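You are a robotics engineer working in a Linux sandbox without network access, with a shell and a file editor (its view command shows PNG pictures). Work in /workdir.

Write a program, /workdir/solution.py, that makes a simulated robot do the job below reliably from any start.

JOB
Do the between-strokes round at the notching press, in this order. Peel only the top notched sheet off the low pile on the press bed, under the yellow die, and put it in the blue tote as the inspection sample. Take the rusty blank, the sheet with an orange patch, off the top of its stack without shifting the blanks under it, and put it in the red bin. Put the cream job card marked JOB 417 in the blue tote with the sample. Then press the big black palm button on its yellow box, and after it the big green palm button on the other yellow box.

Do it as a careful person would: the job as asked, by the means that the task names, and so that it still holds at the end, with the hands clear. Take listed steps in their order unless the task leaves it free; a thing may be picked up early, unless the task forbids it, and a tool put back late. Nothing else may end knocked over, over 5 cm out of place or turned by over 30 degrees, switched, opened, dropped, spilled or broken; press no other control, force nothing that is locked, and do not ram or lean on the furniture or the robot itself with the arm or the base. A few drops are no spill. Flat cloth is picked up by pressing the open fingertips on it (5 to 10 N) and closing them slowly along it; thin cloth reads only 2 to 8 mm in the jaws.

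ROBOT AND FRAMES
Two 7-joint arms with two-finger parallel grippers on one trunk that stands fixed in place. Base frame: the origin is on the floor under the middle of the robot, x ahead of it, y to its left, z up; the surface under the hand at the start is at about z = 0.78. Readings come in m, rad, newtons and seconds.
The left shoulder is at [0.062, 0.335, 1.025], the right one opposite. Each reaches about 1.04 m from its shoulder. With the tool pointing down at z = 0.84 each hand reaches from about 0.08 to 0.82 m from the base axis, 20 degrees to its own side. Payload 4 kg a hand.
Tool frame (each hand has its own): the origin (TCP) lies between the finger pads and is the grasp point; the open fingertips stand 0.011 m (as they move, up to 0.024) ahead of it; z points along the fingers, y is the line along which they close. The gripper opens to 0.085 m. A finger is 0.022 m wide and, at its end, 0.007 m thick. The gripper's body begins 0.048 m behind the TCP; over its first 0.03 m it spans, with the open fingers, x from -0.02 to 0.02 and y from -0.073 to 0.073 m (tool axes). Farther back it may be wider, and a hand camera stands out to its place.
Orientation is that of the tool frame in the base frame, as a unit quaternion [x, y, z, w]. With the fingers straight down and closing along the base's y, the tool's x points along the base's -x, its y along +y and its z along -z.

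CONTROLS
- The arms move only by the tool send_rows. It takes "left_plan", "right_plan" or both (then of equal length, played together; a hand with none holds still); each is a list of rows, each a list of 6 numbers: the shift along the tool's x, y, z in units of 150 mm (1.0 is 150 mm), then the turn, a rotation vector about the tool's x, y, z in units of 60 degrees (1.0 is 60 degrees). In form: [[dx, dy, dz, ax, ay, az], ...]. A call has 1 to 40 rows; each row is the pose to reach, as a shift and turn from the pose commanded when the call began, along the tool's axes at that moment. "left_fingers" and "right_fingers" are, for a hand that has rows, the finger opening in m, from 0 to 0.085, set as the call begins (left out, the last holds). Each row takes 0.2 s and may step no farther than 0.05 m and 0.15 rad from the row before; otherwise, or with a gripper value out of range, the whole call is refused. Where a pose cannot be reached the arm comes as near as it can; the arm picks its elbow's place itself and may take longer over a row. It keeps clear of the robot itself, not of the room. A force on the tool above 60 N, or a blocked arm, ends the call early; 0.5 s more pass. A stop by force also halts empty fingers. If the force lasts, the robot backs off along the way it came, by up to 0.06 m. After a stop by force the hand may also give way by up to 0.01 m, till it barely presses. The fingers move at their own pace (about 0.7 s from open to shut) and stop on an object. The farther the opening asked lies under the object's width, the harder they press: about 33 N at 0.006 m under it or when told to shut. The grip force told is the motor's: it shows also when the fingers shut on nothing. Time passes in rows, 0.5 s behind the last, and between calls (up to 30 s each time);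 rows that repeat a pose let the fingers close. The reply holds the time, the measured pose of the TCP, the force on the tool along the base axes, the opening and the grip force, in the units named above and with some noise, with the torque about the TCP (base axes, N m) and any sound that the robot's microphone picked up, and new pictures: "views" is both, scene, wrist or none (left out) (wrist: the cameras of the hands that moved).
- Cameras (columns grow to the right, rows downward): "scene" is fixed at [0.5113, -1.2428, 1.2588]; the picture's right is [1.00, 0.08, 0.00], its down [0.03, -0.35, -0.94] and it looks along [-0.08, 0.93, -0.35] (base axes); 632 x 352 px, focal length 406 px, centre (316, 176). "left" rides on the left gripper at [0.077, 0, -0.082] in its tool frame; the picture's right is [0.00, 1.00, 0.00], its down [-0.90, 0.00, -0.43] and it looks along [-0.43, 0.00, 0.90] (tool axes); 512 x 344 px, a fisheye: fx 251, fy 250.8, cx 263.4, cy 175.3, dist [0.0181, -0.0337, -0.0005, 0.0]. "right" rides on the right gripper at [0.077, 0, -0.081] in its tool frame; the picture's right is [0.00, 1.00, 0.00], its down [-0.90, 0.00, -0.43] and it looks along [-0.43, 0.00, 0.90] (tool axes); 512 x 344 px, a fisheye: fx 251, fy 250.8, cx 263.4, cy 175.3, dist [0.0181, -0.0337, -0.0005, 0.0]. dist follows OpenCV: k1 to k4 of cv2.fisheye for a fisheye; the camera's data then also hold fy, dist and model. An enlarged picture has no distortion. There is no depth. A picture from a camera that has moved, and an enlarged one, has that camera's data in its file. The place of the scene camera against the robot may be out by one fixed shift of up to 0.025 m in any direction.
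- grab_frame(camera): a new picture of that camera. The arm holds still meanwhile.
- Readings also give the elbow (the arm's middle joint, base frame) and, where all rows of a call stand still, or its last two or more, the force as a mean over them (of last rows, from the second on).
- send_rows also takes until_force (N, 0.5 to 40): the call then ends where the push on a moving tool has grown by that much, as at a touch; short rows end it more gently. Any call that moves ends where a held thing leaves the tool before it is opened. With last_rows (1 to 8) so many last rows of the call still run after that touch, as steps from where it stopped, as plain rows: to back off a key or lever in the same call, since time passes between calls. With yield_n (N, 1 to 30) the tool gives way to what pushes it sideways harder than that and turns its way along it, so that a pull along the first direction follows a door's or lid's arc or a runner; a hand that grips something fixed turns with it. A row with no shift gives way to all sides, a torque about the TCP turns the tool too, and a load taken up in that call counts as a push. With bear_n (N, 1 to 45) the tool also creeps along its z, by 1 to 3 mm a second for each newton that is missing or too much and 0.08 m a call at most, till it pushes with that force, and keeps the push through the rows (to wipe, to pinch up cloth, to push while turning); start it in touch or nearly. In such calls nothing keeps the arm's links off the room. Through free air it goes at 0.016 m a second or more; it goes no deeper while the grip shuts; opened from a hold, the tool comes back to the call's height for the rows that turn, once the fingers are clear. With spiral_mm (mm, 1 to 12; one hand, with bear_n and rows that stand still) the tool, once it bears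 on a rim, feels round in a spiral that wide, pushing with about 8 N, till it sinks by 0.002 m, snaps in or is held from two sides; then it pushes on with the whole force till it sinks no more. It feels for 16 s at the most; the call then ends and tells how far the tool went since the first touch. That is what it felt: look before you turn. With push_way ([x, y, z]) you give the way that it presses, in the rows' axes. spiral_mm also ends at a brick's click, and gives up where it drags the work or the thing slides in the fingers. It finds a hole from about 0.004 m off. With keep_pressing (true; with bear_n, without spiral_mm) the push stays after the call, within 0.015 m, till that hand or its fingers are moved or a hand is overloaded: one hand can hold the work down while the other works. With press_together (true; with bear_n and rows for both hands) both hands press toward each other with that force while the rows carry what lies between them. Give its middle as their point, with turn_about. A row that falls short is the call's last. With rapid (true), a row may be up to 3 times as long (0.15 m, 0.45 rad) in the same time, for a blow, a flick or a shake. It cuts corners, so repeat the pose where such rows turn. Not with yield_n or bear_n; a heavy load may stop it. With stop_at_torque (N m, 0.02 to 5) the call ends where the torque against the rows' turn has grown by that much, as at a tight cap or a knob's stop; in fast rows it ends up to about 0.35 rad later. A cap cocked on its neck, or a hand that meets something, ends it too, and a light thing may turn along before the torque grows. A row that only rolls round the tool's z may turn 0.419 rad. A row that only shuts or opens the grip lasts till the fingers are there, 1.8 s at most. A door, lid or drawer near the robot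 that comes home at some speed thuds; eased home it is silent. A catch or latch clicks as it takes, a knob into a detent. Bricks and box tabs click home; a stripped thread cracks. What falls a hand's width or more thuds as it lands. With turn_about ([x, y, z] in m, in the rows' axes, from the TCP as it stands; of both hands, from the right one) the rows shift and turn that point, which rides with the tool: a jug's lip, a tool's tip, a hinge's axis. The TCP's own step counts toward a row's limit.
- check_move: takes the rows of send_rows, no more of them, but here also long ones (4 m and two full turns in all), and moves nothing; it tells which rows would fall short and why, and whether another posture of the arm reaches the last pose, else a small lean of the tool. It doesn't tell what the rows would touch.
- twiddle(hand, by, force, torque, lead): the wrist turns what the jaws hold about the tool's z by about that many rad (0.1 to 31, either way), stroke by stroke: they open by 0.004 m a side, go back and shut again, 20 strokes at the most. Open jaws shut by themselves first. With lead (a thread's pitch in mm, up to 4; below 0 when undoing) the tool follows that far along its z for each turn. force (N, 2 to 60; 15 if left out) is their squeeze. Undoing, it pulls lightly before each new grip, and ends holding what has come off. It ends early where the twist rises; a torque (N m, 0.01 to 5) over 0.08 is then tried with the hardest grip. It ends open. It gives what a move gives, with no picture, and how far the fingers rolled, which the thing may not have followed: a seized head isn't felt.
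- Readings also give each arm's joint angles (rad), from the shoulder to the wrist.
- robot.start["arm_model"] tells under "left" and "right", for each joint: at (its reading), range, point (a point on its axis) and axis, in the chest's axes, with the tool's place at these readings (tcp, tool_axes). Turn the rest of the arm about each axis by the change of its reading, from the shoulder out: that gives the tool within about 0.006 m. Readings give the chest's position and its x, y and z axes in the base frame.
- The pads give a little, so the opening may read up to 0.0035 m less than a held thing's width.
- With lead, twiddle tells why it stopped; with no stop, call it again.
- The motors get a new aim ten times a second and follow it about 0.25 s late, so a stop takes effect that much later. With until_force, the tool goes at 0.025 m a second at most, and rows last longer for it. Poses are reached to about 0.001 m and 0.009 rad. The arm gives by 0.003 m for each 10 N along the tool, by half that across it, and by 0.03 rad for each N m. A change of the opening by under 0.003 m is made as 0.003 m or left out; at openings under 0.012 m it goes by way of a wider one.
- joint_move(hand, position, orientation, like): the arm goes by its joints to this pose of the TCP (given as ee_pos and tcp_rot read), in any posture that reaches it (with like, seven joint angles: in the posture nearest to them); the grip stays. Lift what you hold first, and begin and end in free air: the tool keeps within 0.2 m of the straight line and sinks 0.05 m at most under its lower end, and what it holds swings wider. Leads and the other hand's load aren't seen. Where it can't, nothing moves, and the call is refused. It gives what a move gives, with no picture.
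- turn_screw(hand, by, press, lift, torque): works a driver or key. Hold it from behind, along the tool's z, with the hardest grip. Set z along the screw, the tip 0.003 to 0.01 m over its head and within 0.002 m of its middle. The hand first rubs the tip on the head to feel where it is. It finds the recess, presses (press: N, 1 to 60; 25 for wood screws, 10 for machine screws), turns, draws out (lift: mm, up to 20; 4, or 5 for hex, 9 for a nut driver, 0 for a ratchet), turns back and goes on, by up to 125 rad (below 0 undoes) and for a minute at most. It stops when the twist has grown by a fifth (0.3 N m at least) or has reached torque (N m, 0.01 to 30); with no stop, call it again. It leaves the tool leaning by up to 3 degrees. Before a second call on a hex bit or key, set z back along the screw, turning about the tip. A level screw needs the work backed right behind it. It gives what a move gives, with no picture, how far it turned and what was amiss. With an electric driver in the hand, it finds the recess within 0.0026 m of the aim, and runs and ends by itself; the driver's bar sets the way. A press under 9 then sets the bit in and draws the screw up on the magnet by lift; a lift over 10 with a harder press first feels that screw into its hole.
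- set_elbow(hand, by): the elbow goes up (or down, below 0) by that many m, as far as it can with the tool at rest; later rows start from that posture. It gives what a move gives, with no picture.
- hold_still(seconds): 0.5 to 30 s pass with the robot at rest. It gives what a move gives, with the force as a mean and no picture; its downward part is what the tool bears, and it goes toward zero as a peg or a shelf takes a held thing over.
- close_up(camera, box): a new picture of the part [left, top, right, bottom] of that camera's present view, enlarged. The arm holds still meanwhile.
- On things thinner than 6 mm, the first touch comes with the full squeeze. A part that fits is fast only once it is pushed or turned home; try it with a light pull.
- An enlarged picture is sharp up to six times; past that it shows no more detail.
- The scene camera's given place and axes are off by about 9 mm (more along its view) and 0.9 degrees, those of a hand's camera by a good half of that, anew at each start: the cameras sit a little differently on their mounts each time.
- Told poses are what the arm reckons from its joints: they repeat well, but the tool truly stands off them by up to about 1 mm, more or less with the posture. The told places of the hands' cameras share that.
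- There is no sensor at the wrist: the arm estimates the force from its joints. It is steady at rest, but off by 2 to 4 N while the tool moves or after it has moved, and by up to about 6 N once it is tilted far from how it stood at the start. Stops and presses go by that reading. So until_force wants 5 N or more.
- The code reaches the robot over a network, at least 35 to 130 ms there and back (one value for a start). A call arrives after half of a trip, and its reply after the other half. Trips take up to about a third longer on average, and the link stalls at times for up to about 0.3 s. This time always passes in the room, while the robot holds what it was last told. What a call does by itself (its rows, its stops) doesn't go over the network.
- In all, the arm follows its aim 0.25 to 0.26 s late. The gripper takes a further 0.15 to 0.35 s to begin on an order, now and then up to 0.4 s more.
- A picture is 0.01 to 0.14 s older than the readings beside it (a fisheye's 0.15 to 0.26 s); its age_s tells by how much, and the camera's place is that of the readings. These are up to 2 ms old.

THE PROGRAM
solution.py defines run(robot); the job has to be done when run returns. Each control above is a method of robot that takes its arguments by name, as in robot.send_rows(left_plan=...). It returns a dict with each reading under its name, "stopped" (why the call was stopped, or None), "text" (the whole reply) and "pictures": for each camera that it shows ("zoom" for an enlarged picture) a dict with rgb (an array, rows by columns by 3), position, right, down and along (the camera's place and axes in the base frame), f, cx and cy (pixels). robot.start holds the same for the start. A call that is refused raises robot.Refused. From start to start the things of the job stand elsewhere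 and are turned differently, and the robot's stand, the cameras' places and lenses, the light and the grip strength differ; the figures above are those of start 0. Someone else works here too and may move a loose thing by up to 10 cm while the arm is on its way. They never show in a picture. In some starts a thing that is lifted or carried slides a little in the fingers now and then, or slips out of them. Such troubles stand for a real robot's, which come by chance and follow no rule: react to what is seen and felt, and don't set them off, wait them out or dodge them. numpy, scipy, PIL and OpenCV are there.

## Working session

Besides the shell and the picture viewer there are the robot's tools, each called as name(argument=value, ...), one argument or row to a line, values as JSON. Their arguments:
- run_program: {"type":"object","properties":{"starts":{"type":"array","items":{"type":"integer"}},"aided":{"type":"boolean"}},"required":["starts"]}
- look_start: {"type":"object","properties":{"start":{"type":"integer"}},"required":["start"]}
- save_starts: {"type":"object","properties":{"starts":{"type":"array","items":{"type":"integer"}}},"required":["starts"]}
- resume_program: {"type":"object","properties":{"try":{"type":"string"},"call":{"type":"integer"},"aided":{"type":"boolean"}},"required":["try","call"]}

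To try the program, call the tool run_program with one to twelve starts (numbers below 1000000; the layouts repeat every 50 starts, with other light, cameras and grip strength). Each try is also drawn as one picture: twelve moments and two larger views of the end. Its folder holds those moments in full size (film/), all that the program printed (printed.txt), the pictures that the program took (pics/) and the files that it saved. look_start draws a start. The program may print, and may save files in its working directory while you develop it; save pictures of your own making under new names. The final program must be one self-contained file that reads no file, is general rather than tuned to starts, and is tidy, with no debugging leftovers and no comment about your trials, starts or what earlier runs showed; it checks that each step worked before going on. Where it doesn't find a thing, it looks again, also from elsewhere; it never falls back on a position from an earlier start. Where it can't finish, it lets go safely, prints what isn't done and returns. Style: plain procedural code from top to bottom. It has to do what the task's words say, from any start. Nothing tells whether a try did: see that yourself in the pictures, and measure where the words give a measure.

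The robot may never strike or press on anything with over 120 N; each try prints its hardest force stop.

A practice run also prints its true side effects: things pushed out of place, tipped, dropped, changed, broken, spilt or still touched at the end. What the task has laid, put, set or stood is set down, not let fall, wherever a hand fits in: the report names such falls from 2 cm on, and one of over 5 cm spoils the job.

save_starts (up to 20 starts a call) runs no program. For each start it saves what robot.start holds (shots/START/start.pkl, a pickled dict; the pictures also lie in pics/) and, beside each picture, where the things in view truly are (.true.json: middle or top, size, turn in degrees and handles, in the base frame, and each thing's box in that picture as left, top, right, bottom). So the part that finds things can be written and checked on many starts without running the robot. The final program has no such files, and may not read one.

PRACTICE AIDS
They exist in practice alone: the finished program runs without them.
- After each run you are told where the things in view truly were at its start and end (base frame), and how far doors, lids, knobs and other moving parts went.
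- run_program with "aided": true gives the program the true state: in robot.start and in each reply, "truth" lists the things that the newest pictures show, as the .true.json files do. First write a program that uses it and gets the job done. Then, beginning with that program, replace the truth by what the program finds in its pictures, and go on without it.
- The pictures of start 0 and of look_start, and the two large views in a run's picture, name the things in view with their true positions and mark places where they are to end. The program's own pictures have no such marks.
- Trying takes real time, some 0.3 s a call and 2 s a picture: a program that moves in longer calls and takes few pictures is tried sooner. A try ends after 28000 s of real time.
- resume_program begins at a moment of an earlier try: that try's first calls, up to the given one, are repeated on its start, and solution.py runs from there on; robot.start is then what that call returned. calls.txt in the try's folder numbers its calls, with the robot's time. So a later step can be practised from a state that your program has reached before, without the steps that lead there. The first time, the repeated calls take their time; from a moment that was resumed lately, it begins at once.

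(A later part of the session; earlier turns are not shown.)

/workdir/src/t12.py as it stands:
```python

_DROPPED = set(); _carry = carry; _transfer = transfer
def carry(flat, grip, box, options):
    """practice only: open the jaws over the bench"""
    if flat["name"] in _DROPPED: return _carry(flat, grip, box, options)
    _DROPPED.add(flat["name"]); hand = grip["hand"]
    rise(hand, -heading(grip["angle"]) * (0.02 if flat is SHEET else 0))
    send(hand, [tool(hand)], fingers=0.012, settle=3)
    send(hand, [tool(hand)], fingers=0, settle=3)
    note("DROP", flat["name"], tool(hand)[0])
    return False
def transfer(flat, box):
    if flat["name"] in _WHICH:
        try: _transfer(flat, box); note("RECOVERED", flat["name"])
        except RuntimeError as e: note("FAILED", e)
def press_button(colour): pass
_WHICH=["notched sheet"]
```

```bash
cd /workdir; cat src/p1.py; cat dev/t12.py; cat dev/mk.sh
```

```text
"""The between-strokes round at the notching press.

Each flat thing is slid part way off its support, pinched by its faces, tilted up
about its far edge and set down in its box. Then the two palm buttons are pressed.
Lengths are in metres and angles in degrees; a pose is (position, rotation matrix).
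"""
import itertools

import cv2
import numpy as np
from scipy.optimize import least_squares, minimize
from scipy.spatial.transform import Rotation

UP = np.array([0.0, 0.0, 1.0])
SIDE = {"left": 1, "right": -1}
NEAR, FAR, BOTH = (1, 0), (0, 1), (1, 1)
DIRECTIONS = np.array([np.cos(np.arange(72) * np.pi / 36), np.sin(np.arange(72) * np.pi / 36)])
BENCH = 0.78
TRAVEL_HEIGHT = 1.13
BUTTON_TOP = 0.857
BENCH_EDGE = 0.081  # the far one, along x from the black palm button
JAW_PLAY = 0.008

# The flat things. top: the height where it lies. edges: the headings to come from.
# standoff, lean, spread: the hand's distance from the edge, pitch and opening as it looks and slides.
# spot, press, slide, lag: where and how hard the fingertips bear, how far they draw it, and how far it lags.
# leeway: how far it may then lie to one side.
# depth, pitches, preload: reach of the pads over the edge, their slopes, their first push.
# hold: their reach as it is carried.
# thickest: the most that one alone reads in the jaws. least: the poorest fit that counts as found.
STEEL = dict(size=(0.185, 0.12), edges=(0,), standoff=0.076, lean=55, spread=0.085, spot=-0.003, press=7,
             lag=0.003, leeway=0.008, depth=0.033, pitches=(37, 40, 43, 46, 49), preload=0.009,
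             hold=0.033, thickest=0.0012)
SHEET = dict(STEEL, name="notched sheet", top=0.787, spot=-0.005, slide=0.045, hands=("right", "left"), least=0.3)
BLANK = dict(STEEL, name="rusty blank", top=0.8805, slide=0.040, hands=("left",), least=0.55)
CARD = dict(name="job card", size=(0.127, 0.076), top=0.812, edges=(0, 90, 180, 270), hands=("right", "left"),
            standoff=0.047, lean=70, spread=0.03, spot=0.008, press=5, slide=0.017, lag=0, leeway=0.008,
            depth=0.021, pitches=(46, 50), preload=0.002, hold=0.035, thickest=0.005,
            colour="white", bottom=0.81, foot=(0.127, 0.076), rounding=0.002, least=0.75)

# The boxes: outer size at the top and at the foot, corner radius, and inner mouth and floor.
TOTE = dict(name="blue tote", colour="blue", top=0.90, bottom=BENCH, size=(0.299, 0.199), foot=(0.275, 0.175),
            rounding=0.018, least=0.45, mouth=(0.272, 0.173), floor=(0.27, 0.166))
BIN = dict(name="red bin", colour="red", top=0.905, bottom=BENCH, size=(0.235, 0.15), foot=(0.225, 0.14),
           rounding=0.004, least=0.5, mouth=(0.22, 0.141), floor=(0.22, 0.136))
BUTTON_BOX = dict(name="button box", colour="yellow", top=0.835, bottom=BENCH, size=(0.075, 0.075),
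                  foot=(0.075, 0.075), rounding=0.006, least=0.5)
CORK = dict(name="cork block", colour="tan", top=0.81, bottom=BENCH, size=(0.11, 0.062), foot=(0.11, 0.062),
            rounding=0.002, least=0.55)

# Fixed furniture to keep off, as x and y spans from the black palm button and a z span.
FURNITURE = [
    ((-0.05, 0.05), (0.14, 0.50), (BENCH, 0.84)),    # control box
    ((-0.032, -0.008), (0.163, 0.187), (0.84, 0.857)),  # reset button
    ((-0.023, 0.013), (0.252, 0.288), (0.84, 0.871)),  # mode selector
    ((-0.03, 0.0), (0.32, 0.40), (0.84, 0.857)),     # stop and start buttons
    ((-0.025, 0.025), (0.425, 0.475), (0.84, 0.885)),  # emergency stop
    ((-0.15, -0.06), (-0.91, -0.81), (BENCH, 0.88)),  # mains isolator
    ((0.331, 0.8), (-0.45, 0.05), (0.877, 1.7)),     # die and ram
    ((0.22, 0.8), (-0.7, -0.35), (1.2, 2.0)),        # flywheel
    ((-0.05, 0.09), (0.8, 0.96), (BENCH, 1.05)),     # bottle
]
# The robot's own arm columns and mast, in the base frame.
COLUMNS = [((0.0, 0.12), (0.27, 0.39), (0.7, 1.1)), ((0.0, 0.12), (-0.39, -0.27), (0.7, 1.1)),
           ((-0.10, -0.02), (-0.04, 0.04), (0.7, 1.6))]

# Where a hand looks over the bench from: x, y to its own side, z, heading and pitch.
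OUTLOOKS = [(0.47, 0.22, 1.17, 0, 62), (0.44, 0.52, 1.17, 0, 72), (0.32, 0.05, 1.17, 0, 80),
            (0.32, 0.32, 1.17, 0, 80), (0.32, 0.60, 1.17, 0, 80), (0.42, 0.30, 1.14, 90, 80),
            (0.42, 0.42, 1.14, -80, 80), (0.34, 0.40, 1.20, 0, 60)]

state = {}   # the robot, its last reply and the hand cameras' mounts
places = {}  # name -> (position, heading of the long side) as last seen


# ---------------------------------------------------------------- geometry

def heading(angle):
    return np.array([np.cos(np.radians(angle)), np.sin(np.radians(angle)), 0.0 * angle])


def turned(axis, angle):
    return Rotation.from_rotvec(np.multiply(axis, np.radians(angle))).as_matrix()


def tilted(angle, tilt):
    """Axes (ahead, left, normal) of a plane that slopes down towards a heading."""
    return turned(UP, angle) @ turned([0, 1, 0], tilt)


def camera_up(angle, pitch):
    """Tool rotation that points along a heading, pitched down, with the camera on top."""
    return tilted(angle, pitch) @ np.array([[0, 0, 1], [0, -1, 0], [1, 0, 0]])


def tip_ahead(opening):
    """How far the fingertips stand ahead of the TCP at this opening."""
    return np.sqrt(0.0575 ** 2 - (opening / 2 - 0.0056) ** 2) - 0.033


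def raised(pose, height):
    return pose[0] + height * UP, pose[1]


def between(start, stops, step, turn):
    """Poses from start through the stops, at most step (m) and turn (rad) apart."""
    poses = []
    for (p, a), (q, b) in zip([start] + stops, stops):
        twist = Rotation.from_matrix(a.T @ b).as_rotvec()
        count = int(np.ceil(max(np.linalg.norm(q - p) / step, np.linalg.norm(twist) / turn, 1)))
        for share in np.arange(1, count + 1) / count:
            poses.append((p + (q - p) * share, a @ Rotation.from_rotvec(twist * share).as_matrix()))
    return poses


# ---------------------------------------------------------------- clearance

def hand_balls(opening):
    """Spheres (x, y, z, radius) in the tool frame that cover the hand and wrist."""
    tip, bend = tip_ahead(opening), 0.8 * (1 - opening / 0.085)
    link = np.array([opening / 2 + 0.0245, tip - 0.051])
    knuckle = np.array([0.0306 + 0.0315 * np.cos(bend) + 0.0038 * np.sin(bend),
                        -0.0835 + 0.0315 * np.sin(bend) - 0.0038 * np.cos(bend)])
    balls = [(0, 0, z, 0.04) for z in (-0.09, -0.115, -0.14)]
    balls += [(0, 0, z, 0.047) for z in (-0.18, -0.22, -0.26, -0.31)]
    balls += [(0.082, 0, -0.088, 0.024), (-0.048, 0, -0.09, 0.026),
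              (0.06, 0.027, -0.152, 0.024), (0.06, -0.027, -0.152, 0.024)]
    for sx, sy in itertools.product((-1, 1), repeat=2):
        balls += [(sx * 0.007, sy * (opening / 2 + 0.004), tip - back, 0.004) for back in (0.004, 0.018, 0.033)]
        balls += [(sx * 0.011, sy * y, z, 0.009) for y, z in (link, (link + knuckle) / 2, knuckle)]
    return np.array(balls)


def obstacles(target):
    """Blocks (origin, heading, spans) for the furniture, buttons and box walls found so far."""
    blocks = [(np.zeros(3), 0, spans) for spans in COLUMNS]
    if "black" in places:
        bench = [((-0.32, BENCH_EDGE), (-1.2, 1.0), (0.70, BENCH))] * (target != "bench")
        blocks += [(places["black"][0] * [1, 1, 0], 0, spans) for spans in FURNITURE + bench]
    for colour in {"black", "green"} & set(places) - {target}:
        blocks.append((places[colour][0] * [1, 1, 0], 0, ((-0.04, 0.04), (-0.04, 0.04), (BENCH, BUTTON_TOP))))
        blocks.append((places[colour][0] * [1, 1, 0], 0, ((-0.02, 0.02), (-0.055, 0.055), (BENCH, BENCH + 0.015))))
    if CORK["name"] in places:
        at, angle = places[CORK["name"]]
        blocks.append((at * [1, 1, 0], angle, [(-side / 2, side / 2) for side in CORK["size"]] + [(BENCH, at[2])]))
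    for box in (TOTE, BIN):
        if box["name"] in places:
            at, angle = places[box["name"]]
            (a, b), (c, d) = np.divide(box["mouth"], 2), np.divide(box["size"], 2)
            walls = [((a, c), (-d, d)), ((-c, -a), (-d, d)), ((-c, c), (b, d)), ((-c, c), (-d, -b))]
            blocks += [(at * [1, 1, 0], angle, wall + ((BENCH, box["top"]),)) for wall in walls]
    return blocks


def swept_gap(balls, poses, target=None):
    """Smallest gap between spheres that ride through these poses and any obstacle but the target."""
    points = np.array([p + balls[:, :3] @ rotation.T for p, rotation in poses])
    gap = 1.0
    for origin, angle, spans in obstacles(target):
        low, high = np.transpose(spans)
        local = (points - origin) @ turned(UP, angle)
        outside = np.maximum(low - local, local - high)
        distance = np.linalg.norm(np.maximum(outside, 0), axis=2) + np.minimum(outside.max(axis=2), 0)
        gap = min(gap, (distance - balls[:, 3]).min())
    return gap


def clearance(poses, opening, loaded=False, target=None):
    """Smallest gap between the hand at these poses, loaded or not, and any obstacle but its target."""
    return swept_gap(np.vstack([hand_balls(opening)] + [(0, 0, 0.04, 0.13)] * loaded), poses, target)


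def crowding(gap):
    """Cost of passing an obstacle this closely."""
    return np.inf if gap < 0.003 else 100 * max(0.012 - gap, 0)


# ---------------------------------------------------------------- arm model

def forward(hand, joints):
    """Tool positions and rotations, joint points and joint axes for a batch of postures."""
    model = state["robot"].start["arm_model"][hand]
    rotation = np.tile(np.eye(3), (len(joints), 1, 1))
    shift = np.tile(state["robot"].start["chest position"], (len(joints), 1))
    points, axes = [], []
    for i, (axis, point) in enumerate(zip(np.array(model["axis"]), np.array(model["point"]))):
        points.append(rotation @ point + shift)
        axes.append(rotation @ axis)
        step = Rotation.from_rotvec(np.outer(joints[:, i] - model["at"][i], axis)).as_matrix()
        shift = shift + np.einsum("nij,nj->ni", rotation, point - step @ point)
        rotation = rotation @ step
    return (rotation @ model["tcp"] + shift, rotation @ np.transpose(model["tool_axes"]),
            np.stack(points, 1), np.stack(axes, 1))


def joint_limits(hand):
    return np.transpose(state["robot"].start["arm_model"][hand]["range"])


def inverse(hand, joints, pose, rounds):
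    """Damped least squares from a batch of postures to a pose; also tells which arrived."""
    for _ in range(rounds):
        tcp, rotation, points, axes = forward(hand, joints)
        twist = Rotation.from_matrix(pose[1] @ rotation.transpose(0, 2, 1)).as_rotvec()
        error = np.hstack([pose[0] - tcp, 0.3 * twist])
        rates = np.concatenate([np.cross(axes, tcp[:, None] - points), 0.3 * axes], axis=2)
        step = rates @ np.linalg.solve(rates.transpose(0, 2, 1) @ rates + 1e-3 * np.eye(6), error[..., None])
        step = step[..., 0] / np.maximum(1, 2 * np.abs(step).max(axis=1))
        joints = np.clip(joints + step, *joint_limits(hand))
    return joints, np.linalg.norm(error, axis=1) < 0.002


def strain(hand, joints):
    """Cost of postures near joint limits, twisted, with a straight wrist or a low or inward elbow."""
    low, high = joint_limits(hand)
    room = np.minimum(joints - low, high - joints) * [1, 1, 1, 2, 1, 1, 1]
    elbow = forward(hand, joints)[2][:, 3]
    return (10 * (np.maximum(0.5 - room, 0) ** 2).sum(axis=1) + 2 * np.maximum(0.4 - np.abs(joints[:, 5]), 0)
            + 10 * np.maximum(1.27 - elbow[:, 2], 0) + 5 * np.maximum(0.2 - SIDE[hand] * elbow[:, 1], 0)
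            + 10 * np.maximum(-0.05 - elbow[:, 0], 0) + 0.8 * joints[:, 2] ** 2)


def postures(hand, poses):
    """(cost, joints) at the first pose from which the other poses can be followed, cheapest first."""
    now = np.array(state["reply"][hand + "_joint angles"])
    seeds = np.random.default_rng(0).uniform([-1.5, 0, -1, 0.6, -1, 0.5, -3], [1.5, 1, 1, 2, 1, 1.8, 3], (50, 7))
    first, arrived = inverse(hand, np.vstack([now, seeds]), poses[0], 25)
    first = joints = first[arrived]
    if not len(first):
        return []
    cost = strain(hand, first) + 1.5 * (first[:, 5] < 0)
    for stop in between(poses[0], poses[1:], 0.08, 0.35):
        joints, arrived = inverse(hand, joints, stop, 4)
        cost = np.where(arrived, np.maximum(cost, strain(hand, joints)), np.inf)
    cost += 0.1 * np.linalg.norm(first - now, axis=1)
    return [(cost[i], first[i]) for i in np.argsort(cost) if np.isfinite(cost[i])]


# ---------------------------------------------------------------- motion

def call(control, **arguments):
    """Use a control; readings that its reply lacks are kept from the one before."""
    state["reply"] = {**state["reply"], **getattr(state["robot"], control)(**arguments)}
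    return state["reply"]


def tool(hand):
    reply = state["reply"]
    return np.array(reply[hand + "_ee_pos"]), Rotation.from_quat(reply[hand + "_tcp_rot"]).as_matrix()


def opening(hand):
    return state["reply"][hand + "_width"]


def holding(hand):
    return 0.0003 < opening(hand) < 0.005


def as_rows(start, poses):
    origin, axes = start
    return [np.r_[axes.T @ (p - origin) / 0.15,
                  Rotation.from_matrix(axes.T @ rotation).as_rotvec(degrees=True) / 60].tolist()
            for p, rotation in poses]


def send(hand, stops, step=0.035, settle=1, fingers=None, start=None, **options):
    """Send rows through the stops; start is the commanded pose if the arm is held off it.

    Returns why the robot stopped early, or None.
    """
    start = start or tool(hand)
    poses = between(start, stops, step, 0.11) + [stops[-1]] * settle
    if fingers is not None:
        options[hand + "_fingers"] = float(fingers)
    while poses:
        batch, poses = poses[:26], poses[26:]
        stopped = call("send_rows", **{hand + "_plan": as_rows(start, batch)}, **options)["stopped"]
        if stopped:
            return stopped
        start = batch[-1]
    return None


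def move(hand, stops, **options):
    """Move through free air and make sure of arriving."""
    empty = not holding(hand)
    stopped = send(hand, stops, **options)
    if empty and "left the tool" in (stopped or ""):  # what had slipped still leant on the fingers
        stopped = send(hand, stops, **options)
    if not stopped and np.linalg.norm(tool(hand)[0] - stops[-1][0]) > 0.0015:
        stopped = send(hand, stops[-1:])
    if stopped or np.linalg.norm(tool(hand)[0] - stops[-1][0]) > 0.006:
        raise RuntimeError(f"the {hand} hand did not arrive ({stopped or 'out of reach'})")


def lower(hand, pose, above, below):
    """Go down slowly until a touch near the pose, or to so far below it; tells the height over the pose."""
    for _ in range(3):
        send(hand, [raised(pose, -below)], step=0.002, settle=0, until_force=5)
        height = tool(hand)[0][2] - pose[0][2]
        if height < above:
            return height
    raise RuntimeError(f"the {hand} hand met something on its way down")


def touch(hand, pose, above, below):
    """Go down to a touch that must come near the pose; tells the height over the pose."""
    height = lower(hand, pose, above, below + 0.008)
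    if height < -below:
        raise RuntimeError(f"the {hand} hand felt no touch where it should")
    return height


def pose_of(hand, joints):
    tcp, rotation, _, _ = forward(hand, joints[None])
    return tcp[0], rotation[0]


def joints_to(hand, joints, halvings=3):
    """Go to a posture; a move that the robot refuses is made in halves."""
    at, rotation = pose_of(hand, joints)
    try:
        stopped = call("joint_move", hand=hand, position=at.tolist(), like=joints.tolist(),
                       orientation=Rotation.from_matrix(rotation).as_quat().tolist())["stopped"]
    except state["robot"].Refused as refusal:
        if not halvings:
            raise RuntimeError(f"the {hand} arm's move was refused ({refusal})") from None
        joints_to(hand, (joints + state["reply"][hand + "_joint angles"]) / 2, halvings - 1)
        joints_to(hand, joints, halvings - 1)
    else:
        if stopped:
            raise RuntimeError(f"the {hand} arm was stopped on its way ({stopped})")


def can_swing(hand, start, end):
    """Whether the hand stays high and clear on the straight way between two postures."""
    tcp, rotation, _, _ = forward(hand, np.linspace(start, end, 20)[1:])
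    return (tcp[:, 2].min() > 1.05 and rotation[:, 2, 2].max() < 0.2
            and clearance(list(zip(tcp, rotation)), 0.085, holding(hand)) > 0.02)


def route(hand, poses):
    """Postures, if any, that lead to the first pose and suit the others; the fewest if the hand is loaded.

    Where the straight way is blocked, the wrist is turned over at the resting place.
    """
    now = np.array(state["reply"][hand + "_joint angles"])
    rest = postures(hand, [rest_pose(hand)])[0][1]
    ways = [(cost + count * (1.5 if holding(hand) else 0.2), [now, *stops, goal])
            for (cost, goal), count in itertools.product(postures(hand, poses), range(4))
            for stops in itertools.combinations([np.r_[rest[:4], now[4:]], rest, np.r_[rest[:4], goal[4:]]], count)]
    for _, way in sorted(ways, key=lambda way: way[0]):
        if all(can_swing(hand, start, end) for start, end in zip(way, way[1:])):
            return way[1:]
    return []


def travel(hand, poses):
    """Rise, and go by the joints to the first pose, in a posture that suits the others as well."""
    rise(hand)
    way = route(hand, poses)
    if not way:
        raise RuntimeError(f"the {hand} arm found no way to its work")
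    for joints in way:
        joints_to(hand, joints)


def rest_pose(hand):
    return np.array([0.25, 0.66 * SIDE[hand], 1.18]), camera_up(60 * SIDE[hand], 80)


def overhead(hand, pose):
    """The pose at travelling height, over the bench and leaning as the arm finds easy."""
    at = np.array([min(pose[0][0], 0.45 if holding(hand) else 0.55), pose[0][1], TRAVEL_HEIGHT])
    easy = 0.8 * (at - [0.06, 0.33 * SIDE[hand], TRAVEL_HEIGHT]) - UP
    return at, Rotation.align_vectors([easy], [pose[1][:, 2]])[0].as_matrix() @ pose[1]


def rise(hand, back=0):
    """Take the hand up to travelling height: first clear of its work, then over the bench."""
    now = tool(hand)
    if now[0][2] < TRAVEL_HEIGHT - 0.02:
        clear = now[0] + back + 0.05 * UP, now[1]
        high = raised(clear, np.clip(TRAVEL_HEIGHT - clear[0][2], 0, 0.11))
        move(hand, [raised(now, 0.02), clear, high, overhead(hand, high)])


def use_only(hand):
    """Put the other arm to rest."""
    other = "left" if hand == "right" else "right"
    if np.linalg.norm(tool(other)[0] - rest_pose(other)[0]) > 0.03:
        travel(other, [rest_pose(other)])


#!/bin/bash
cd /workdir/src
case $1 in
 dev) cat p1.py p2a.py p2b.py p3.py shim.py $2 > ../solution.py;;
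 final) cat p1.py p2a.py p2b.py p3.py | grep -v '^ *note(' > ../solution.py;;
esaccat: dev/t12.py: No such file or directory
```

```bash
cd /workdir; cat src/p2a.py src/p2b.py
```

```text
# ---------------------------------------------------------------- cameras

def project(view, points):
    """Pixels of base-frame points in a hand camera's fisheye picture."""
    x, y, z = np.moveaxis((points - view["at"]) @ view["axes"], -1, 0)
    radius = np.hypot(x, y) + 1e-9
    angle = np.minimum(np.arctan2(radius, z), 1.4)
    scale = angle * np.polyval([*view["dist"][::-1], 1], angle ** 2) / radius
    return np.stack([view["cx"] + view["f"] * x * scale, view["cy"] + view["fy"] * y * scale], -1) - 0.5


def on_level(view, pixels, height):
    """Points where the rays through these pixels meet a level plane."""
    offset = (pixels + 0.5 - [view["cx"], view["cy"]]) / [view["f"], view["fy"]]
    angle = bent = np.linalg.norm(offset, axis=-1, keepdims=True) + 1e-9
    for _ in range(8):
        angle = bent / np.polyval([*view["dist"][::-1], 1], angle ** 2)
    rays = np.concatenate([offset / bent * np.sin(angle), np.cos(angle)], -1) @ view["axes"].T
    return view["at"] + rays * (height - view["at"][2]) / np.minimum(rays[..., 2:], -0.05)


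def sample(view, image, points):
    """Values of an image at a two-dimensional array of base-frame points."""
    return cv2.remap(image, project(view, points).astype(np.float32), None, cv2.INTER_LINEAR)


def remounted(view, mount):
    """The view with its camera shifted and turned on its mount."""
    at, axes = view["told"]
    return dict(view, at=at + axes @ mount[:3], axes=axes @ Rotation.from_rotvec(mount[3:]).as_matrix())


def white_balanced(rgb):
    """The picture without its colour cast, judged by its grayish pixels."""
    grayish = rgb[(np.ptp(rgb, axis=2) < 0.3 * rgb.max(axis=2)) & (rgb.min(axis=2) > 30) & (rgb.max(axis=2) < 245)]
    cast = np.median(grayish / grayish.mean(axis=1, keepdims=True), axis=0) if len(grayish) else 1
    return np.minimum(rgb / cast, 255)


def as_view(hand, picture):
    """A picture with its camera's place, and a mask of what the lens and the fingers leave clear."""
    told = np.array(picture["position"]), np.column_stack([picture[axis] for axis in ("right", "down", "along")])
    view = remounted(dict(picture, told=told), state["mounts"][hand])
    view["raw"] = np.asarray(picture["rgb"], np.float32)
    view["rgb"] = white_balanced(view["raw"])
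    clear = np.zeros(view["rgb"].shape[:2], np.uint8)
    cv2.circle(clear, (round(view["cx"]), round(view["cy"])), round(0.98 * view["f"]), 1, -1)
    at, rotation = tool(hand)
    for *ball, radius in hand_balls(opening(hand))[11:]:
        centre = at + rotation @ ball
        size = view["f"] * (radius + 0.005) / np.linalg.norm(centre - view["at"])
        cv2.circle(clear, project(view, centre).round().astype(int), round(size), 0, -1)
    view["clear"] = cv2.erode(clear, np.ones((5, 5)), borderValue=0).astype(np.float32)
    return view


def look(hand):
    call("hold_still", seconds=0.5)
    return as_view(hand, call("grab_frame", camera=hand)["pictures"][hand])


def level_grid(centre, angle, size, step):
    """Points of a level rectangle; rows run along the heading, columns to its left."""
    along, across = [np.arange(-side / 2, side / 2, step) for side in size]
    return centre + along[:, None, None] * heading(angle) + across[None, :, None] * heading(angle + 90)


def summit(before, peak, after):
    """Where a parabola through three neighbouring values peaks, in steps from the middle one."""
    return np.clip(0.5 * (before - after) / min(before - 2 * peak + after, -1e-9), -1, 1)


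# ---------------------------------------------------------------- calibrating the hand cameras

def bench_grid(hand):
    return level_grid(np.array([0.42, 0.35 * SIDE[hand], BENCH]), 0, (0.6, 1.1), 0.0015)


def bench_pattern(view, grid):
    """The mottling of the bare bench at these points, and where it can be seen."""
    rgb = sample(view, view["rgb"], grid)
    gray = np.log(rgb.mean(axis=2) + 8)
    bare = (rgb.max(axis=2) < 170) & (np.ptp(rgb, axis=2) < 0.25 * rgb.max(axis=2) + 10)
    bare &= (sample(view, view["clear"], grid) > 0.99) & (np.linalg.norm(grid - view["at"], axis=2) < 0.62)
    bare = cv2.erode(bare.astype(np.float32), np.ones((9, 9)))
    smooth = cv2.GaussianBlur(gray * bare, (0, 0), 6) / (cv2.GaussianBlur(bare, (0, 0), 6) + 1e-6)
    return np.clip(cv2.GaussianBlur(gray, (0, 0), 1) - smooth, -0.1, 0.1) * bare, bare


def bare_spot(hand, views):
    """The middle of the widest stretch of bare bench on this hand's side."""
    grid = bench_grid(hand)
    bare = cv2.GaussianBlur(np.max([bench_pattern(view, grid)[1] for view in views], axis=0)
                            * (np.abs(grid[..., 0] - 0.43) < 0.16), (0, 0), 50)
    handy = (np.abs(grid[..., 0] - 0.43) < 0.03) & (np.abs(grid[..., 1] * SIDE[hand] - 0.42) < 0.28)
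    return grid.reshape(-1, 3)[np.argmax(bare * handy)]


def bench_matches(views, grid):
    """For each pair of views, the pairs of pixels at which both show the same spot of the bench."""
    half, reach = 16, 12
    edge, matches = half + reach, []
    patterns = [(view, *bench_pattern(view, grid)) for view in views]
    for (one, first, first_bare), (other, second, second_bare) in itertools.combinations(patterns, 2):
        shared = cv2.blur(first_bare * second_bare, (2 * half, 2 * half)) > 0.75
        spots = []
        for i, j in np.argwhere(shared[edge:-edge:16, edge:-edge:16]) * 16 + edge:
            score = cv2.matchTemplate(second[i - edge:i + edge + 1, j - edge:j + edge + 1],
                                      first[i - half:i + half + 1, j - half:j + half + 1], cv2.TM_CCOEFF_NORMED)
            a, b = np.unravel_index(score.argmax(), score.shape)
            if score[a, b] > 0.55 and 0 < min(a, b) and max(a, b) < 2 * reach:
                shift = [a - reach + summit(*score[a - 1:a + 2, b]), b - reach + summit(*score[a, b - 1:b + 2]), 0]
                spots.append([grid[i, j], grid[i, j] + 0.0015 * np.array(shift)])
        spots = np.reshape(spots, (-1, 2, 3))
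        matches.append((one, project(one, spots[:, 0]), other, project(other, spots[:, 1])))
    return matches


def calibrate(hand, views):
    """Find the camera's true seat, with which its views of the bench agree; tells at how many spots they do."""
    mount = state["mounts"][hand]
    for tolerances in ((0.004, 0.001), (0.0007,)):
        matches = bench_matches([remounted(view, mount) for view in views], bench_grid(hand))

        def gaps(trial):
            apart = [on_level(remounted(one, trial), first, BENCH) - on_level(remounted(other, trial), second, BENCH)
                     for one, first, other, second in matches]
            return np.r_[np.concatenate(apart)[:, :2].ravel(), trial * [0.1, 0.1, 0.1, 0.05, 0.05, 0.05]]

        for tolerance in tolerances:
            fit = least_squares(gaps, mount, loss="cauchy", f_scale=tolerance, x_scale=0.005, ftol=1e-5)
            mount = fit.x
    state["mounts"][hand] = mount
    note("MOUNT", hand, 1000 * mount[:3], np.degrees(mount[3:]), np.sum(np.hypot(*fit.fun[:-6].reshape(-1, 2).T) < 0.001), len(fit.fun) // 2)
    return np.sum(np.hypot(*fit.fun[:-6].reshape(-1, 2).T) < 0.001)


# ---------------------------------------------------------------- recognising things

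def coloured(rgb, colour):
    red, green, blue = np.moveaxis(rgb, -1, 0)
    if colour == "blue":
        return blue > np.maximum(1.17 * red, 1.1 * green) + 6
    if colour == "red":
        return (red > 1.45 * green + 8) & (green < 1.35 * blue + 8)
    if colour == "yellow":
        return (np.minimum(red, green) > 1.17 * blue + 8) & (red > 0.9 * green) & (red < 1.35 * green + 5)
    if colour == "tan":
        return (red > 1.13 * blue + 8) & (green > 0.65 * red)
    if colour == "green":
        return green > np.maximum(1.1 * red, blue) + 5
    if colour == "orange":
        return (red > np.maximum(green, blue) + 14) & (blue > 0.5 * red) & (red > 110)
    neutral = np.ptp(rgb, axis=-1) < 0.22 * rgb.max(axis=-1) + 8
    if colour == "black":
        return neutral & (green < red + 10) & (green < 200)
    return neutral & (green > {"white": 150, "pale": 90}[colour])


def patches(view, colour):
    """Outlines, in pixels, of the picture's patches of one colour."""
    mask = (coloured(cv2.GaussianBlur(view["rgb"], (0, 0), 0.7), colour) * view["clear"]).astype(np.uint8)
    return [line[:, 0] for line in cv2.findContours(mask, cv2.RETR_EXTERNAL, cv2.CHAIN_APPROX_NONE)[0]
            if cv2.contourArea(line) > 40]


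def extents(view, block, pose):
    """How far the block's colour reaches, at least and at most, in each direction on the level of its top."""
    corners = np.array([[1, 1], [1, -1], [-1, -1], [-1, 1]]) / 2
    axes = turned(UP, pose[2])[:2, :2].T
    top, foot = [pose[:2] + corners * np.subtract(block[part], 2 * block["rounding"]) @ axes
                 for part in ("size", "foot")]
    eye = view["at"]
    foot = eye[:2] + (foot - eye[:2]) * (eye[2] - block["top"]) / (eye[2] - block["bottom"])
    whole = np.vstack([top, foot])
    return [(points @ DIRECTIONS).max(axis=0) + block["rounding"]
            for points in (whole if block is BUTTON_BOX else top, whole)]


def fit_block(view, block, pose, points, true_edge, own):
    """(quality, centre of the top, heading) of the block whose silhouette fits the outline points.

    Silhouettes are compared by how far they reach in each direction. Directions in which the
    outline is cut off by the fingers or the picture's border do not count, shaded sides only half.
    """
    for margin in (0.02, 0.008, 0):
        if not own.any():
            return 0, None, None
        reach = points[own] @ DIRECTIONS
        seen, counts = reach.max(axis=0), true_edge[own][reach.argmax(axis=0)]
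        fit = least_squares(lambda trial: (np.clip(seen, *extents(view, block, trial)) - seen) * counts, pose,
                            loss="cauchy", f_scale=0.003, x_scale=[0.01, 0.01, 5], max_nfev=20)
        pose = fit.x
        top, whole = extents(view, block, pose)
        own = (points @ DIRECTIONS - whole).max(axis=1) < margin
    merit = np.where(whole - top < 0.005, 2, 1.5) * np.exp(-(fit.fun / 0.005) ** 2) - 1
    return np.mean(counts * merit), np.r_[pose[:2], block["top"]], pose[2]


def blocks_in(view, block):
    """The best fit of the block to each patch of its colour that is about its size and on the bench."""
    lines = patches(view, block["colour"])
    pixels = np.concatenate(lines + [np.zeros((0, 2), int)])
    patch = np.repeat(np.arange(len(lines)), [len(line) for line in lines])
    points = on_level(view, pixels, block["top"])[:, :2]
    true_edge = cv2.erode(view["clear"], np.ones((5, 5)))[pixels[:, 1], pixels[:, 0]] > 0
    farthest = places["black"][0][0] + 0.03 if "black" in places else 0.75
    fits = []
    for i in range(len(lines)):
        centre, sides, angle = cv2.minAreaRect(points[patch == i].astype(np.float32))
        share = np.prod(sides) / np.prod(block["size"])
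        if 0.15 < centre[0] < farthest and abs(centre[1]) < 1 and (0.05 if block is CORK else 0.3) < share < 3:
            fits.append(max((fit_block(view, block, np.array([*centre, angle + turn]), points, true_edge, patch == i)
                             for turn in (0, 45, 90, 135)), key=lambda fit: fit[0]))
    return [fit for fit in fits if fit[0] > 0]


def edge_contrasts(view, centre, angle, size, reach):
    """Contrast along the near, far, right and left edge of a bright rectangle, for each shift in mm."""
    grid = level_grid(centre, angle, np.add(size, 2 * reach), 0.001)
    gray = cv2.GaussianBlur(sample(view, view["rgb"].mean(axis=2), grid), (0, 0), 1)
    along, across = np.gradient(gray) * (sample(view, view["clear"], grid) > 0.99)
    (n, m), span = np.round(np.multiply(size, 1000)).astype(int), round(2000 * reach) - 1
    edges = [(along, (m - 16, 1), 0, m // 2), (-along, (m - 16, 1), n, m // 2),
             (across, (1, n - 16), n // 2, 0), (-across, (1, n - 16), n // 2, m)]
    return np.array([cv2.blur(np.sign(slope) * np.sqrt(np.abs(slope)), window)[i:i + span, j:j + span]
                     for slope, window, i, j in edges])


def fit_edges(view, centre, angle, size, weights, reach, turns):
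    """(contrast of each edge, centre, heading) of the bright rectangle that fits best near a place."""
    best = (-np.inf,)
    for turn in turns:
        contrasts = edge_contrasts(view, centre, angle + turn, size, reach)
        score = np.tensordot(weights, contrasts, 1)
        i, j = np.add(np.unravel_index(score[1:-1, 1:-1].argmax(), score[1:-1, 1:-1].shape), 1)
        if score[i, j] > best[0]:
            shift = 0.001 * np.array([i + summit(*score[i - 1:i + 2, j]), j + summit(*score[i, j - 1:j + 2])]) - reach
            best = score[i, j], contrasts[:, i, j], centre + turned(UP, angle + turn)[:, :2] @ shift, angle + turn
    return best[1:]


def dome_colour(view, at):
    """The colour of the palm button on the yellow box at this place, if it is green or black."""
    rgb = sample(view, view["rgb"], level_grid(at * [1, 1, 0] + 0.853 * UP, 0, (0.02, 0.02), 0.002))
    return next((colour for colour in ("green", "black") if coloured(rgb, colour).mean() > 0.7), None)


def blanks_in(view):
    """(quality, centre, heading) of each steel sheet at the stack's height that has an orange patch."""
    fits = []
    for line in patches(view, "orange"):
        patch = on_level(view, line, BLANK["top"])
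        ring = patch.mean(axis=0) + 0.045 * heading(np.arange(0, 360, 10)).T
        if (0.02 < np.ptp(patch, axis=0).max() < 0.08 and np.linalg.norm(ring[0] - view["at"]) < 0.7
                and coloured(sample(view, view["rgb"], ring[None]), "pale").mean() > 0.85):
            contrasts, at, angle = fit_edges(view, patch.mean(axis=0), 0, BLANK["size"][::-1], (1, 1, 1, 1),
                                             0.03, range(-90, 90, 3))
            fits.append((contrasts.mean() / 6, at, angle + 90))
    return fits


def piles_in(view):
    """(quality, centre, heading) of the top sheet on the press bed, which lies beyond the two buttons."""
    if not {"black", "green"} <= set(places):
        return []
    bed = (places["black"][0] + places["green"][0]) / 2 * [1, 1, 0] + [0.28, 0, SHEET["top"]]
    if np.linalg.norm(bed - view["at"]) > 0.8:
        return []
    # The lower sheets fan out towards the robot, so the top one lies at the far end of the pile's outline.
    size = np.add(SHEET["size"][::-1], (0.014, 0.005))
    contrasts, at, angle = fit_edges(view, bed, 0, size, (1, 1, 1, 1), 0.05, range(-30, 31, 2))
    return [(contrasts.mean() / 4, at + 0.007 * heading(angle), angle + 90)]


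def strays_in(view, flat):
    """(quality, centre, heading) of the flat if it lies on the stretch of bench below the camera."""
    middle = np.array([places["black"][0][0] - 0.12, view["at"][1], flat["top"]])
    contrasts, at, angle = fit_edges(view, middle, 0, flat["size"], (1, 1, 1, 1), 0.21, range(-90, 90, 3))
    note("STRAY", contrasts)
    return [(np.sort(contrasts)[:3].mean() / 4, at, angle)]


def fits_in(view, thing):
    if thing is SHEET:
        return piles_in(view)
    if thing is BLANK:
        return blanks_in(view)
    return strays_in(view, thing) if "fallen" in thing else blocks_in(view, thing)


def remember(name, at, angle):
    """Note a thing's place, with its heading on the same half turn as before."""
    before = places.get(name, (at, angle))[1]
    places[name] = at, before + (angle - before + 90) % 180 - 90


def locate(views, things):
    """Note the places of those of the things that the views show well; returns their names."""
    found = set()
    for thing in things:
        best = {}
        for view in views:
            for quality, at, angle in fits_in(view, thing):
                name = dome_colour(view, at) if thing is BUTTON_BOX else thing["name"]
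                if name and quality > best.get(name, (thing["least"],))[0]:
                    best[name] = quality, at, angle
        for name, (_, at, angle) in best.items():
            note("QUALITY", name, _)
            remember(name, at, angle)
        found |= set(best)
    return found


def masked(view, at, angle, size):
    """The view without what a level rectangle covers."""
    outline = project(view, level_grid(at, angle, size, 0.002)).reshape(-1, 2).astype(np.int32)
    return dict(view, clear=cv2.fillConvexPoly(view["clear"].copy(), cv2.convexHull(outline), 0))


def find_flat(view, flat, angle, ends, reach=0.035, turn=12):
    """Measure the flat closely about where it is expected, by its sides and its near or far end or both."""
    at, angle, length, width = facing(flat, angle)
    contrasts, at, found = fit_edges(view, at, angle, (length, width), (*ends, 0.5, 0.5), reach,
                                     range(-turn, turn + 1))
    note("EDGES", contrasts)
    if np.max(ends * contrasts[:2]) < 2.2 or contrasts[2:].max() < 1:
        return False
    remember(flat["name"], at, places[flat["name"]][1] + found - angle)
    return True


def find_at_home(view, flat, angle):
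    """Measure the flat where it lies squarely on its support; of a sheet only the far end is surely its own."""
    found = locate([view], [TOTE, BIN] + [SHEET] * (flat is SHEET))
    return find_flat(view, flat, angle, NEAR if flat is CARD else FAR, 0.015 if flat["name"] in found else 0.035)


def find_by_rust(view, home, angle):
    """Measure the blank around its rust patch, first by what juts out beyond the outline of its stack."""
    name, grid = BLANK["name"], level_grid(home - 0.02 * heading(angle), angle, (0.15, 0.17), 0.002)
    raw = cv2.GaussianBlur(sample(view, view["raw"], grid), (0, 0), 1)
    tint = raw[..., 0] - raw[..., 2]
    patch = grid[(raw[..., 0] > 110) & (tint > np.median(tint) + 16)]
    if len(patch) < 20:
        return False
    rust, beyond = np.median(patch, axis=0), masked(view, home, angle, np.add(BLANK["size"][::-1], 0.012))
    for part, ends, turn in ((beyond, BOTH, 90), (view, NEAR, 12), (view, FAR, 12)):
        remember(name, rust, angle + 90)
        if find_flat(part, BLANK, angle, ends, 0.016, turn):
            along, across, _ = np.abs((rust - places[name][0]) @ turned(UP, places[name][1]))
            if along < 0.018 and across < 0.009:
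                return True
    return False


def find_astray(view, flat, grip):
    """Measure the flat where it lies out of place on its support."""
    name, home, angle = flat["name"], grip["home"], grip["angle"]
    if flat is BLANK:
        return find_by_rust(view, home, angle)
    if flat is SHEET:
        # An edge no farther out than those of the pile belongs to another sheet.
        remember(name, home - 0.03 * heading(angle), places[name][1])
        return find_flat(view, flat, angle, NEAR) and np.linalg.norm(places[name][0] - home) > 0.02
    contrasts, *place = fit_edges(view, home, 0, flat["size"], (1, 1, 1, 1), 0.07, range(-90, 90, 3))
    remember(name, *place)
    return np.sort(contrasts)[1] > 2.5 and find_flat(view, flat, angle, BOTH, 0.015)


def follow_cork(view, grip):
    """Take the card's home from its light block, which may have shifted, if enough of that shows beside the card."""
    at, angle = places[CARD["name"]]
    for quality, centre, side in blocks_in(masked(view, at, angle, np.add(CARD["size"], 0.006)), CORK):
        if quality > 0.3 and np.linalg.norm(centre - at) < 0.06:
            note("CORK", quality, centre - grip["home"], (side - grip["angle"] + 45) % 90 - 45)
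            grip["home"] = np.r_[centre[:2], CARD["top"]]
            grip["angle"] += (side - grip["angle"] + 45) % 90 - 45


def lies_in(view, flat, box):
    """Whether the view shows the flat in the box.

    It is told from glare by its sharp outline, and the card from the sheet by its print or its tinted edge.
    """
    at, angle = places[box["name"]]
    grid = level_grid(at * [1, 1, 0] + (BENCH + 0.005) * UP, angle, box["floor"], 0.002)
    rgb, near = cv2.GaussianBlur(sample(view, view["rgb"], grid), (0, 0), 1.5), np.ones((5, 5))
    clear = sample(view, view["clear"], grid) > 0.99
    pale = (coloured(rgb, "pale") & clear).astype(np.uint8)
    outline = (pale > cv2.erode(pale, None)) & (cv2.erode(clear.astype(np.uint8), near) > 0)
    if not outline.any() or np.median(cv2.morphologyEx(rgb.min(axis=2), cv2.MORPH_GRADIENT, near)[outline]) < 32:
        return False
    if flat is CARD:
        raw = sample(view, view["raw"], grid)
        ink = cv2.morphologyEx(raw.mean(axis=2), cv2.MORPH_BLACKHAT, near)
        edge = cv2.morphologyEx(cv2.GaussianBlur(raw[..., 0] - raw[..., 2], (0, 0), 1), cv2.MORPH_GRADIENT, near)
        inner, innermost = [cv2.erode(pale, near, iterations=count, borderValue=0) > 0 for count in (2, 3)]
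        note("IN BOX card", np.sum(ink[inner] > 25), np.sum(edge[innermost] > 10))
        return np.sum(ink[inner] > 25) > 20 or np.sum(edge[innermost] > 10) > 100
    note("IN BOX", cv2.erode(pale, near).sum() * 0.002 ** 2 / np.prod(flat["size"]))
    return cv2.erode(pale, near).sum() * 0.002 ** 2 > 0.18 * np.prod(flat["size"])


# ---------------------------------------------------------------- looking around

def look_from(hand, outlook):
    """The view from there, or from where the hand is if it finds no way there."""
    x, y, z, angle, pitch = outlook
    rise(hand)
    for joints in route(hand, [(np.array([x, y * SIDE[hand], z]), camera_up(angle * SIDE[hand], pitch))]):
        joints_to(hand, joints)
    return look(hand)


def search(name, thing, hands):
    """Look from one place after another, first near where it last was, until a view shows the thing; returns that."""
    tries = list(itertools.product(hands, OUTLOOKS))
    if name in places:
        x, y, _ = places[name][0]
        nearby = [(hand, (np.clip(x - 0.05, 0.28, 0.55), y * SIDE[hand], 1.17, 0, 80)) for hand in hands]
        tries = [(hand, outlook) for hand, outlook in nearby if outlook[1] > -0.2][:1] + tries
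    for hand, outlook in tries:
        use_only(hand)
        view = look_from(hand, outlook)
        if name in locate([view], [thing]):
            return view
    raise RuntimeError(f"the {name} {'palm button ' * (thing is BUTTON_BOX)}was not found")


def survey():
    """Calibrate both hand cameras over a bare spot of the bench, and find everything."""
    views = {hand: [as_view(hand, state["robot"].start["pictures"][hand])] for hand in SIDE}
    for hand in SIDE:
        send(hand, [tool(hand)], fingers=0.016)
        views[hand] += [look_from(hand, outlook) for outlook in OUTLOOKS[:2]]
        spot = bare_spot(hand, views[hand])
        places[hand + " spot"] = spot, 90
        poses = [(spot + height * UP, camera_up(angle, 90))
                 for height, angle in ((0.35, 80), (0.17, 80), (0.17, 0), (0.17, -80), (0.35, -80))]
        travel(hand, poses)
        for pose in poses:
            move(hand, [pose])
            views[hand].append(look(hand))
        travel(hand, [rest_pose(hand)])
        if calibrate(hand, views[hand]) < 40:
            print(f"The {hand} camera could be calibrated only roughly.")
    views = [remounted(view, state["mounts"][hand]) for hand in SIDE for view in views[hand]]
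    for name, thing in (("black", BUTTON_BOX), ("green", BUTTON_BOX),
                        *((thing["name"], thing) for thing in (TOTE, BIN, CARD, BLANK, SHEET))):
        if name not in places and name not in locate(views, [thing]):
            search(name, thing, SIDE)
```

```bash
cd /workdir; cat src/t12.py src/shim.py; for s in 347 335 348 313 337; do echo == $s; grep -ah "FAILED\|RECOVERED\|DROP\|Stopped" runs/072_start$s/log.txt | cut -c1-260; done; tail -40 runs/072_start347/log.txt | cut -c1-220
```

```text
_DROPPED = set(); _carry = carry; _transfer = transfer
def carry(flat, grip, box, options):
    """practice only: open the jaws over the bench"""
    if flat["name"] in _DROPPED: return _carry(flat, grip, box, options)
    _DROPPED.add(flat["name"]); hand = grip["hand"]
    rise(hand, -heading(grip["angle"]) * (0.02 if flat is SHEET else 0))
    send(hand, [tool(hand)], fingers=0.012, settle=3)
    send(hand, [tool(hand)], fingers=0, settle=3)
    note("DROP", flat["name"], tool(hand)[0])
    return False
def transfer(flat, box):
    if flat["name"] in _WHICH:
        try: _transfer(flat, box); note("RECOVERED", flat["name"])
        except RuntimeError as e: note("FAILED", e)
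def press_button(colour): pass
_WHICH=["notched sheet"]


import builtins as _b, json as _json, sys as _sys
np.set_printoptions(precision=4, suppress=True, linewidth=200)
_LOG = open("log.txt", "w")
def note(*a): _b.print(*a, file=_LOG, flush=True)
_call = call
_N = [0]; _TRUTH = {}; _LAST = {}; _SEEN = {}
def call(control, **a):
    f = _sys._getframe(1); chain = []
    while f and f.f_code.co_name != "run": chain.append(f.f_code.co_name); f = f.f_back
    try: r = _call(control, **a)
    except Exception as e:
        note("   REFUSED", control, str(e)[:200]); raise
    _N[0] += 1
    if control == "hold_still": return r
    h = a.get("hand") or a.get("camera") or ("left" if "left_plan" in a else "right")
    if h not in SIDE: h = "right"
    heard = [l for l in r["text"].split("\n") if l.startswith("heard")]
    note("%3d %5.1f %s %-10s" % (_N[0], r["clock"], h[0], control[:10]), "<".join(chain[:3]), np.array(r[h + "_ee_pos"]), "F", np.array(r[h + "_wrist_force"]), "w", r[h + "_width"], r[h + "_grip_force"],
         np.array(r[h + "_joint angles"]).round(1) if control == "joint_move" else "", (r["stopped"] or "").split(": ")[-1][:28], *heard)
    if "truth" in r and 0.0003 < r[h + "_width"] < 0.005:
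        p, R = tool(h); ts = [t for t in r["truth"] if t["name"] in ("job card", "notched sheet", "rusty blank")]
        if ts:
            t = min(ts, key=lambda t: np.linalg.norm(t["centre"] - p)); note("      HELD", t["name"], (R.T @ (t["centre"] - p)).round(3))
    if "truth" in r: _SEEN.update({(t["name"], round(t["centre"][2], 2) if 0 else 0): t for t in sorted(r["truth"], key=lambda t: t["centre"][2])})
    if "truth" in r and control in ("grab_frame", "close_up"):
        _TRUTH[_N[0]] = dict(who=chain[:4], truth=r["truth"]); _json.dump(_TRUTH, open("truth.json", "w"))
        for n in ("dispatch tote", "reject bin", "job card", "notched sheet", "rusty blank", "sanding block"):
            ts = [t for t in r["truth"] if t["name"] == n]
            if ts:
                t = max(ts, key=lambda t: t["centre"][2])
                if n in _LAST and np.linalg.norm(np.subtract(t["centre"], _LAST[n])) > 0.003: note("      TRUE", n, t["centre"], t["yaw"], "tilt", t["tilt"])
                _LAST[n] = t["centre"]
    return r

_remember = remember
def remember(name, at, angle):
    _remember(name, at, angle)
    t = _SEEN.get(({"blue tote": "dispatch tote", "red bin": "reject bin", "black": "black palm button", "green": "green palm button"}.get(name, name), 0))
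    if t: note("      ERR", name, (1000 * (at - t["centre"])[:2]).round(1), round((angle - t.get("yaw", angle) + 45) % 90 - 45, 1))
== 347
DROP notched sheet [ 0.4501 -0.1726  1.1302]
FAILED the fallen notched sheet would not slide
== 335
DROP notched sheet [ 0.449  -0.0208  1.1302]
FAILED the fallen notched sheet would not slide
== 348
DROP notched sheet [ 0.4506 -0.2238  1.1291]
FAILED the fallen notched sheet would not slide
== 313
DROP notched sheet [ 0.4507 -0.1754  1.13  ]
RECOVERED notched sheet
== 337
DROP notched sheet [ 0.4498 -0.1741  1.1295]
RECOVERED notched sheet
QUALITY notched sheet 0.9043037
      ERR notched sheet [-1.4  0. ] 0.0
FETCH (array([ 0.5516, -0.153 ,  0.782 ]), np.float64(45.0)) (array([ 0.5735, -0.148 ,  0.782 ]), 30.0) (array([ 0.5521, -0.1704,  0.782 ]), np.float64(45.0)) right 0
147 391.4 r joint_move joints_to<travel<fetch [ 0.5504 -0.1479  1.13  ] F [-0.4  0.5  1.1] w 0.0851 0.0 [ 0.3  0.2 -0.1  1.4  0.   1.1  0.4] 
148 392.4 r send_rows  send<move<fetch [ 0.5495 -0.1471  1.1301] F [-1.   0.   1.4] w 0.0851 0.1  
149 395.6 r send_rows  send<move<slide_to [ 0.5585 -0.1465  0.8052] F [-0.3  1.   0.3] w 0.0851 0.0  
150 396.6 r send_rows  send<move<slide_to [ 0.5569 -0.1477  0.806 ] F [-0.6  0.5 -0.8] w 0.0851 0.0  
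151 398.9 r send_rows  send<lower<touch [ 0.5571 -0.148   0.7941] F [-1.5 -1.   0.3] w 0.0851 0.1  the force on the tool change
152 400.1 r send_rows  send<slide_to<fetch [ 0.5578 -0.1473  0.7937] F [-4.8 -0.7  7.6] w 0.0857 0.2  
153 402.3 r send_rows  send<slide_to<fetch [ 0.5587 -0.1662  0.794 ] F [-0.2  1.   7.6] w 0.0857 0.2  
154 403.2 r send_rows  send<slide_to<fetch [ 0.5575 -0.1687  0.8147] F [ 0.8 -0.5 -1.3] w 0.0851 0.0  
      ERR notched sheet [-262.9  -20.4] 34.0
155 406.2 r send_rows  send<move<rise [ 0.55   -0.1677  1.13  ] F [ 0.6 -1.2  0.2] w 0.0851 0.0  
156 409.4 r joint_move joints_to<look_from<search [ 0.5028 -0.1708  1.1704] F [-0.1  1.5 -1.3] w 0.0851 0.1 [ 0.4  0.3  0.   1.2  0.1  1.6 -0.4] 
158 410.5 r grab_frame look<look_from<search [ 0.5028 -0.1707  1.1702] F [-0.1  1.5 -1.3] w 0.0851 0.0  
      TRUE notched sheet [0.553, -0.166, 0.78] -136.0 tilt 180
STRAY [4.3533 3.0781 4.0116 3.3796]
QUALITY notched sheet 0.87243754
      ERR notched sheet [-1.3  0.1] 1.0
FETCH (array([ 0.5517, -0.1659,  0.782 ]), np.float64(45.0)) (array([ 0.5735, -0.148 ,  0.782 ]), 30.0) (array([ 0.5735, -0.148 ,  0.782 ]), 30.0) right 0
159 420.2 r joint_move joints_to<travel<fetch [ 0.5504 -0.1602  1.1302] F [-0.4  0.2  0.5] w 0.0851 0.1 [ 0.3  0.2 -0.   1.4  0.   1.1  0.4] 
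160 421.1 r send_rows  send<move<fetch [ 0.5503 -0.1603  1.1297] F [ 0.9  0.2 -0.7] w 0.0851 0.0  
161 424.4 r send_rows  send<move<slide_to [ 0.5555 -0.1608  0.8054] F [-1.5  0.7 -0.6] w 0.0851 0.1  
162 425.3 r send_rows  send<move<slide_to [ 0.5574 -0.1608  0.8061] F [-0.7  1.2  0.3] w 0.0851 0.0  
163 427.8 r send_rows  send<lower<touch [ 0.5574 -0.1598  0.7943] F [ 0.4  1.3 -0.1] w 0.0851 0.0  the force on the tool change
164 429.0 r send_rows  send<slide_to<fetch [ 0.5584 -0.1596  0.794 ] F [-0.5  0.7  8.7] w 0.0857 0.5  
165 431.6 r send_rows  send<slide_to<fetch [ 0.5833 -0.1429  0.7939] F [-1.3 -0.7  5.7] w 0.0857 0.3  
166 432.6 r send_rows  send<slide_to<fetch [ 0.5823 -0.1417  0.8151] F [-0.5 -1.  -0.1] w 0.0851 0.1  
      ERR notched sheet [-241.5    2. ] 19.0
167 435.6 r send_rows  send<move<rise [ 0.5493 -0.1428  1.1305] F [-0.3  0.7  0. ] w 0.0851 0.0  
168 438.1 r joint_move joints_to<look_from<search [ 0.5242 -0.1481  1.1701] F [ 0.   0.8 -0.7] w 0.0851 0.1 [ 0.4  0.3  0.1  1.1  0.   1.6 -0.4] 
170 439.2 r grab_frame look<look_from<search [ 0.5242 -0.148   1.1701] F [ 0.   0.8 -0.8] w 0.0851 0.0  
      TRUE notched sheet [0.569, -0.152, 0.78] -142.0 tilt 180
STRAY [4.0776 2.6784 3.9924 3.1768]
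171 446.4 r joint_move joints_to<look_from<search [ 0.4702 -0.2198  1.1705] F [ 1.  -0.6  0.5] w 0.0851 0.1 [ 0.4 -0.1  0.   1.6  0.2  1.1 -0.4] 
173 447.5 r grab_frame look<look_from<search [ 0.4703 -0.2199  1.1704] F [ 1.1 -0.5  0.7] w 0.0851 0.0  
STRAY [3.8864 4.1803 4.0481 3.5701]
QUALITY notched sheet 0.9587159
      ERR notched sheet [-1.4 -0.6] 1.0
FAILED the fallen notched sheet would not slide
```

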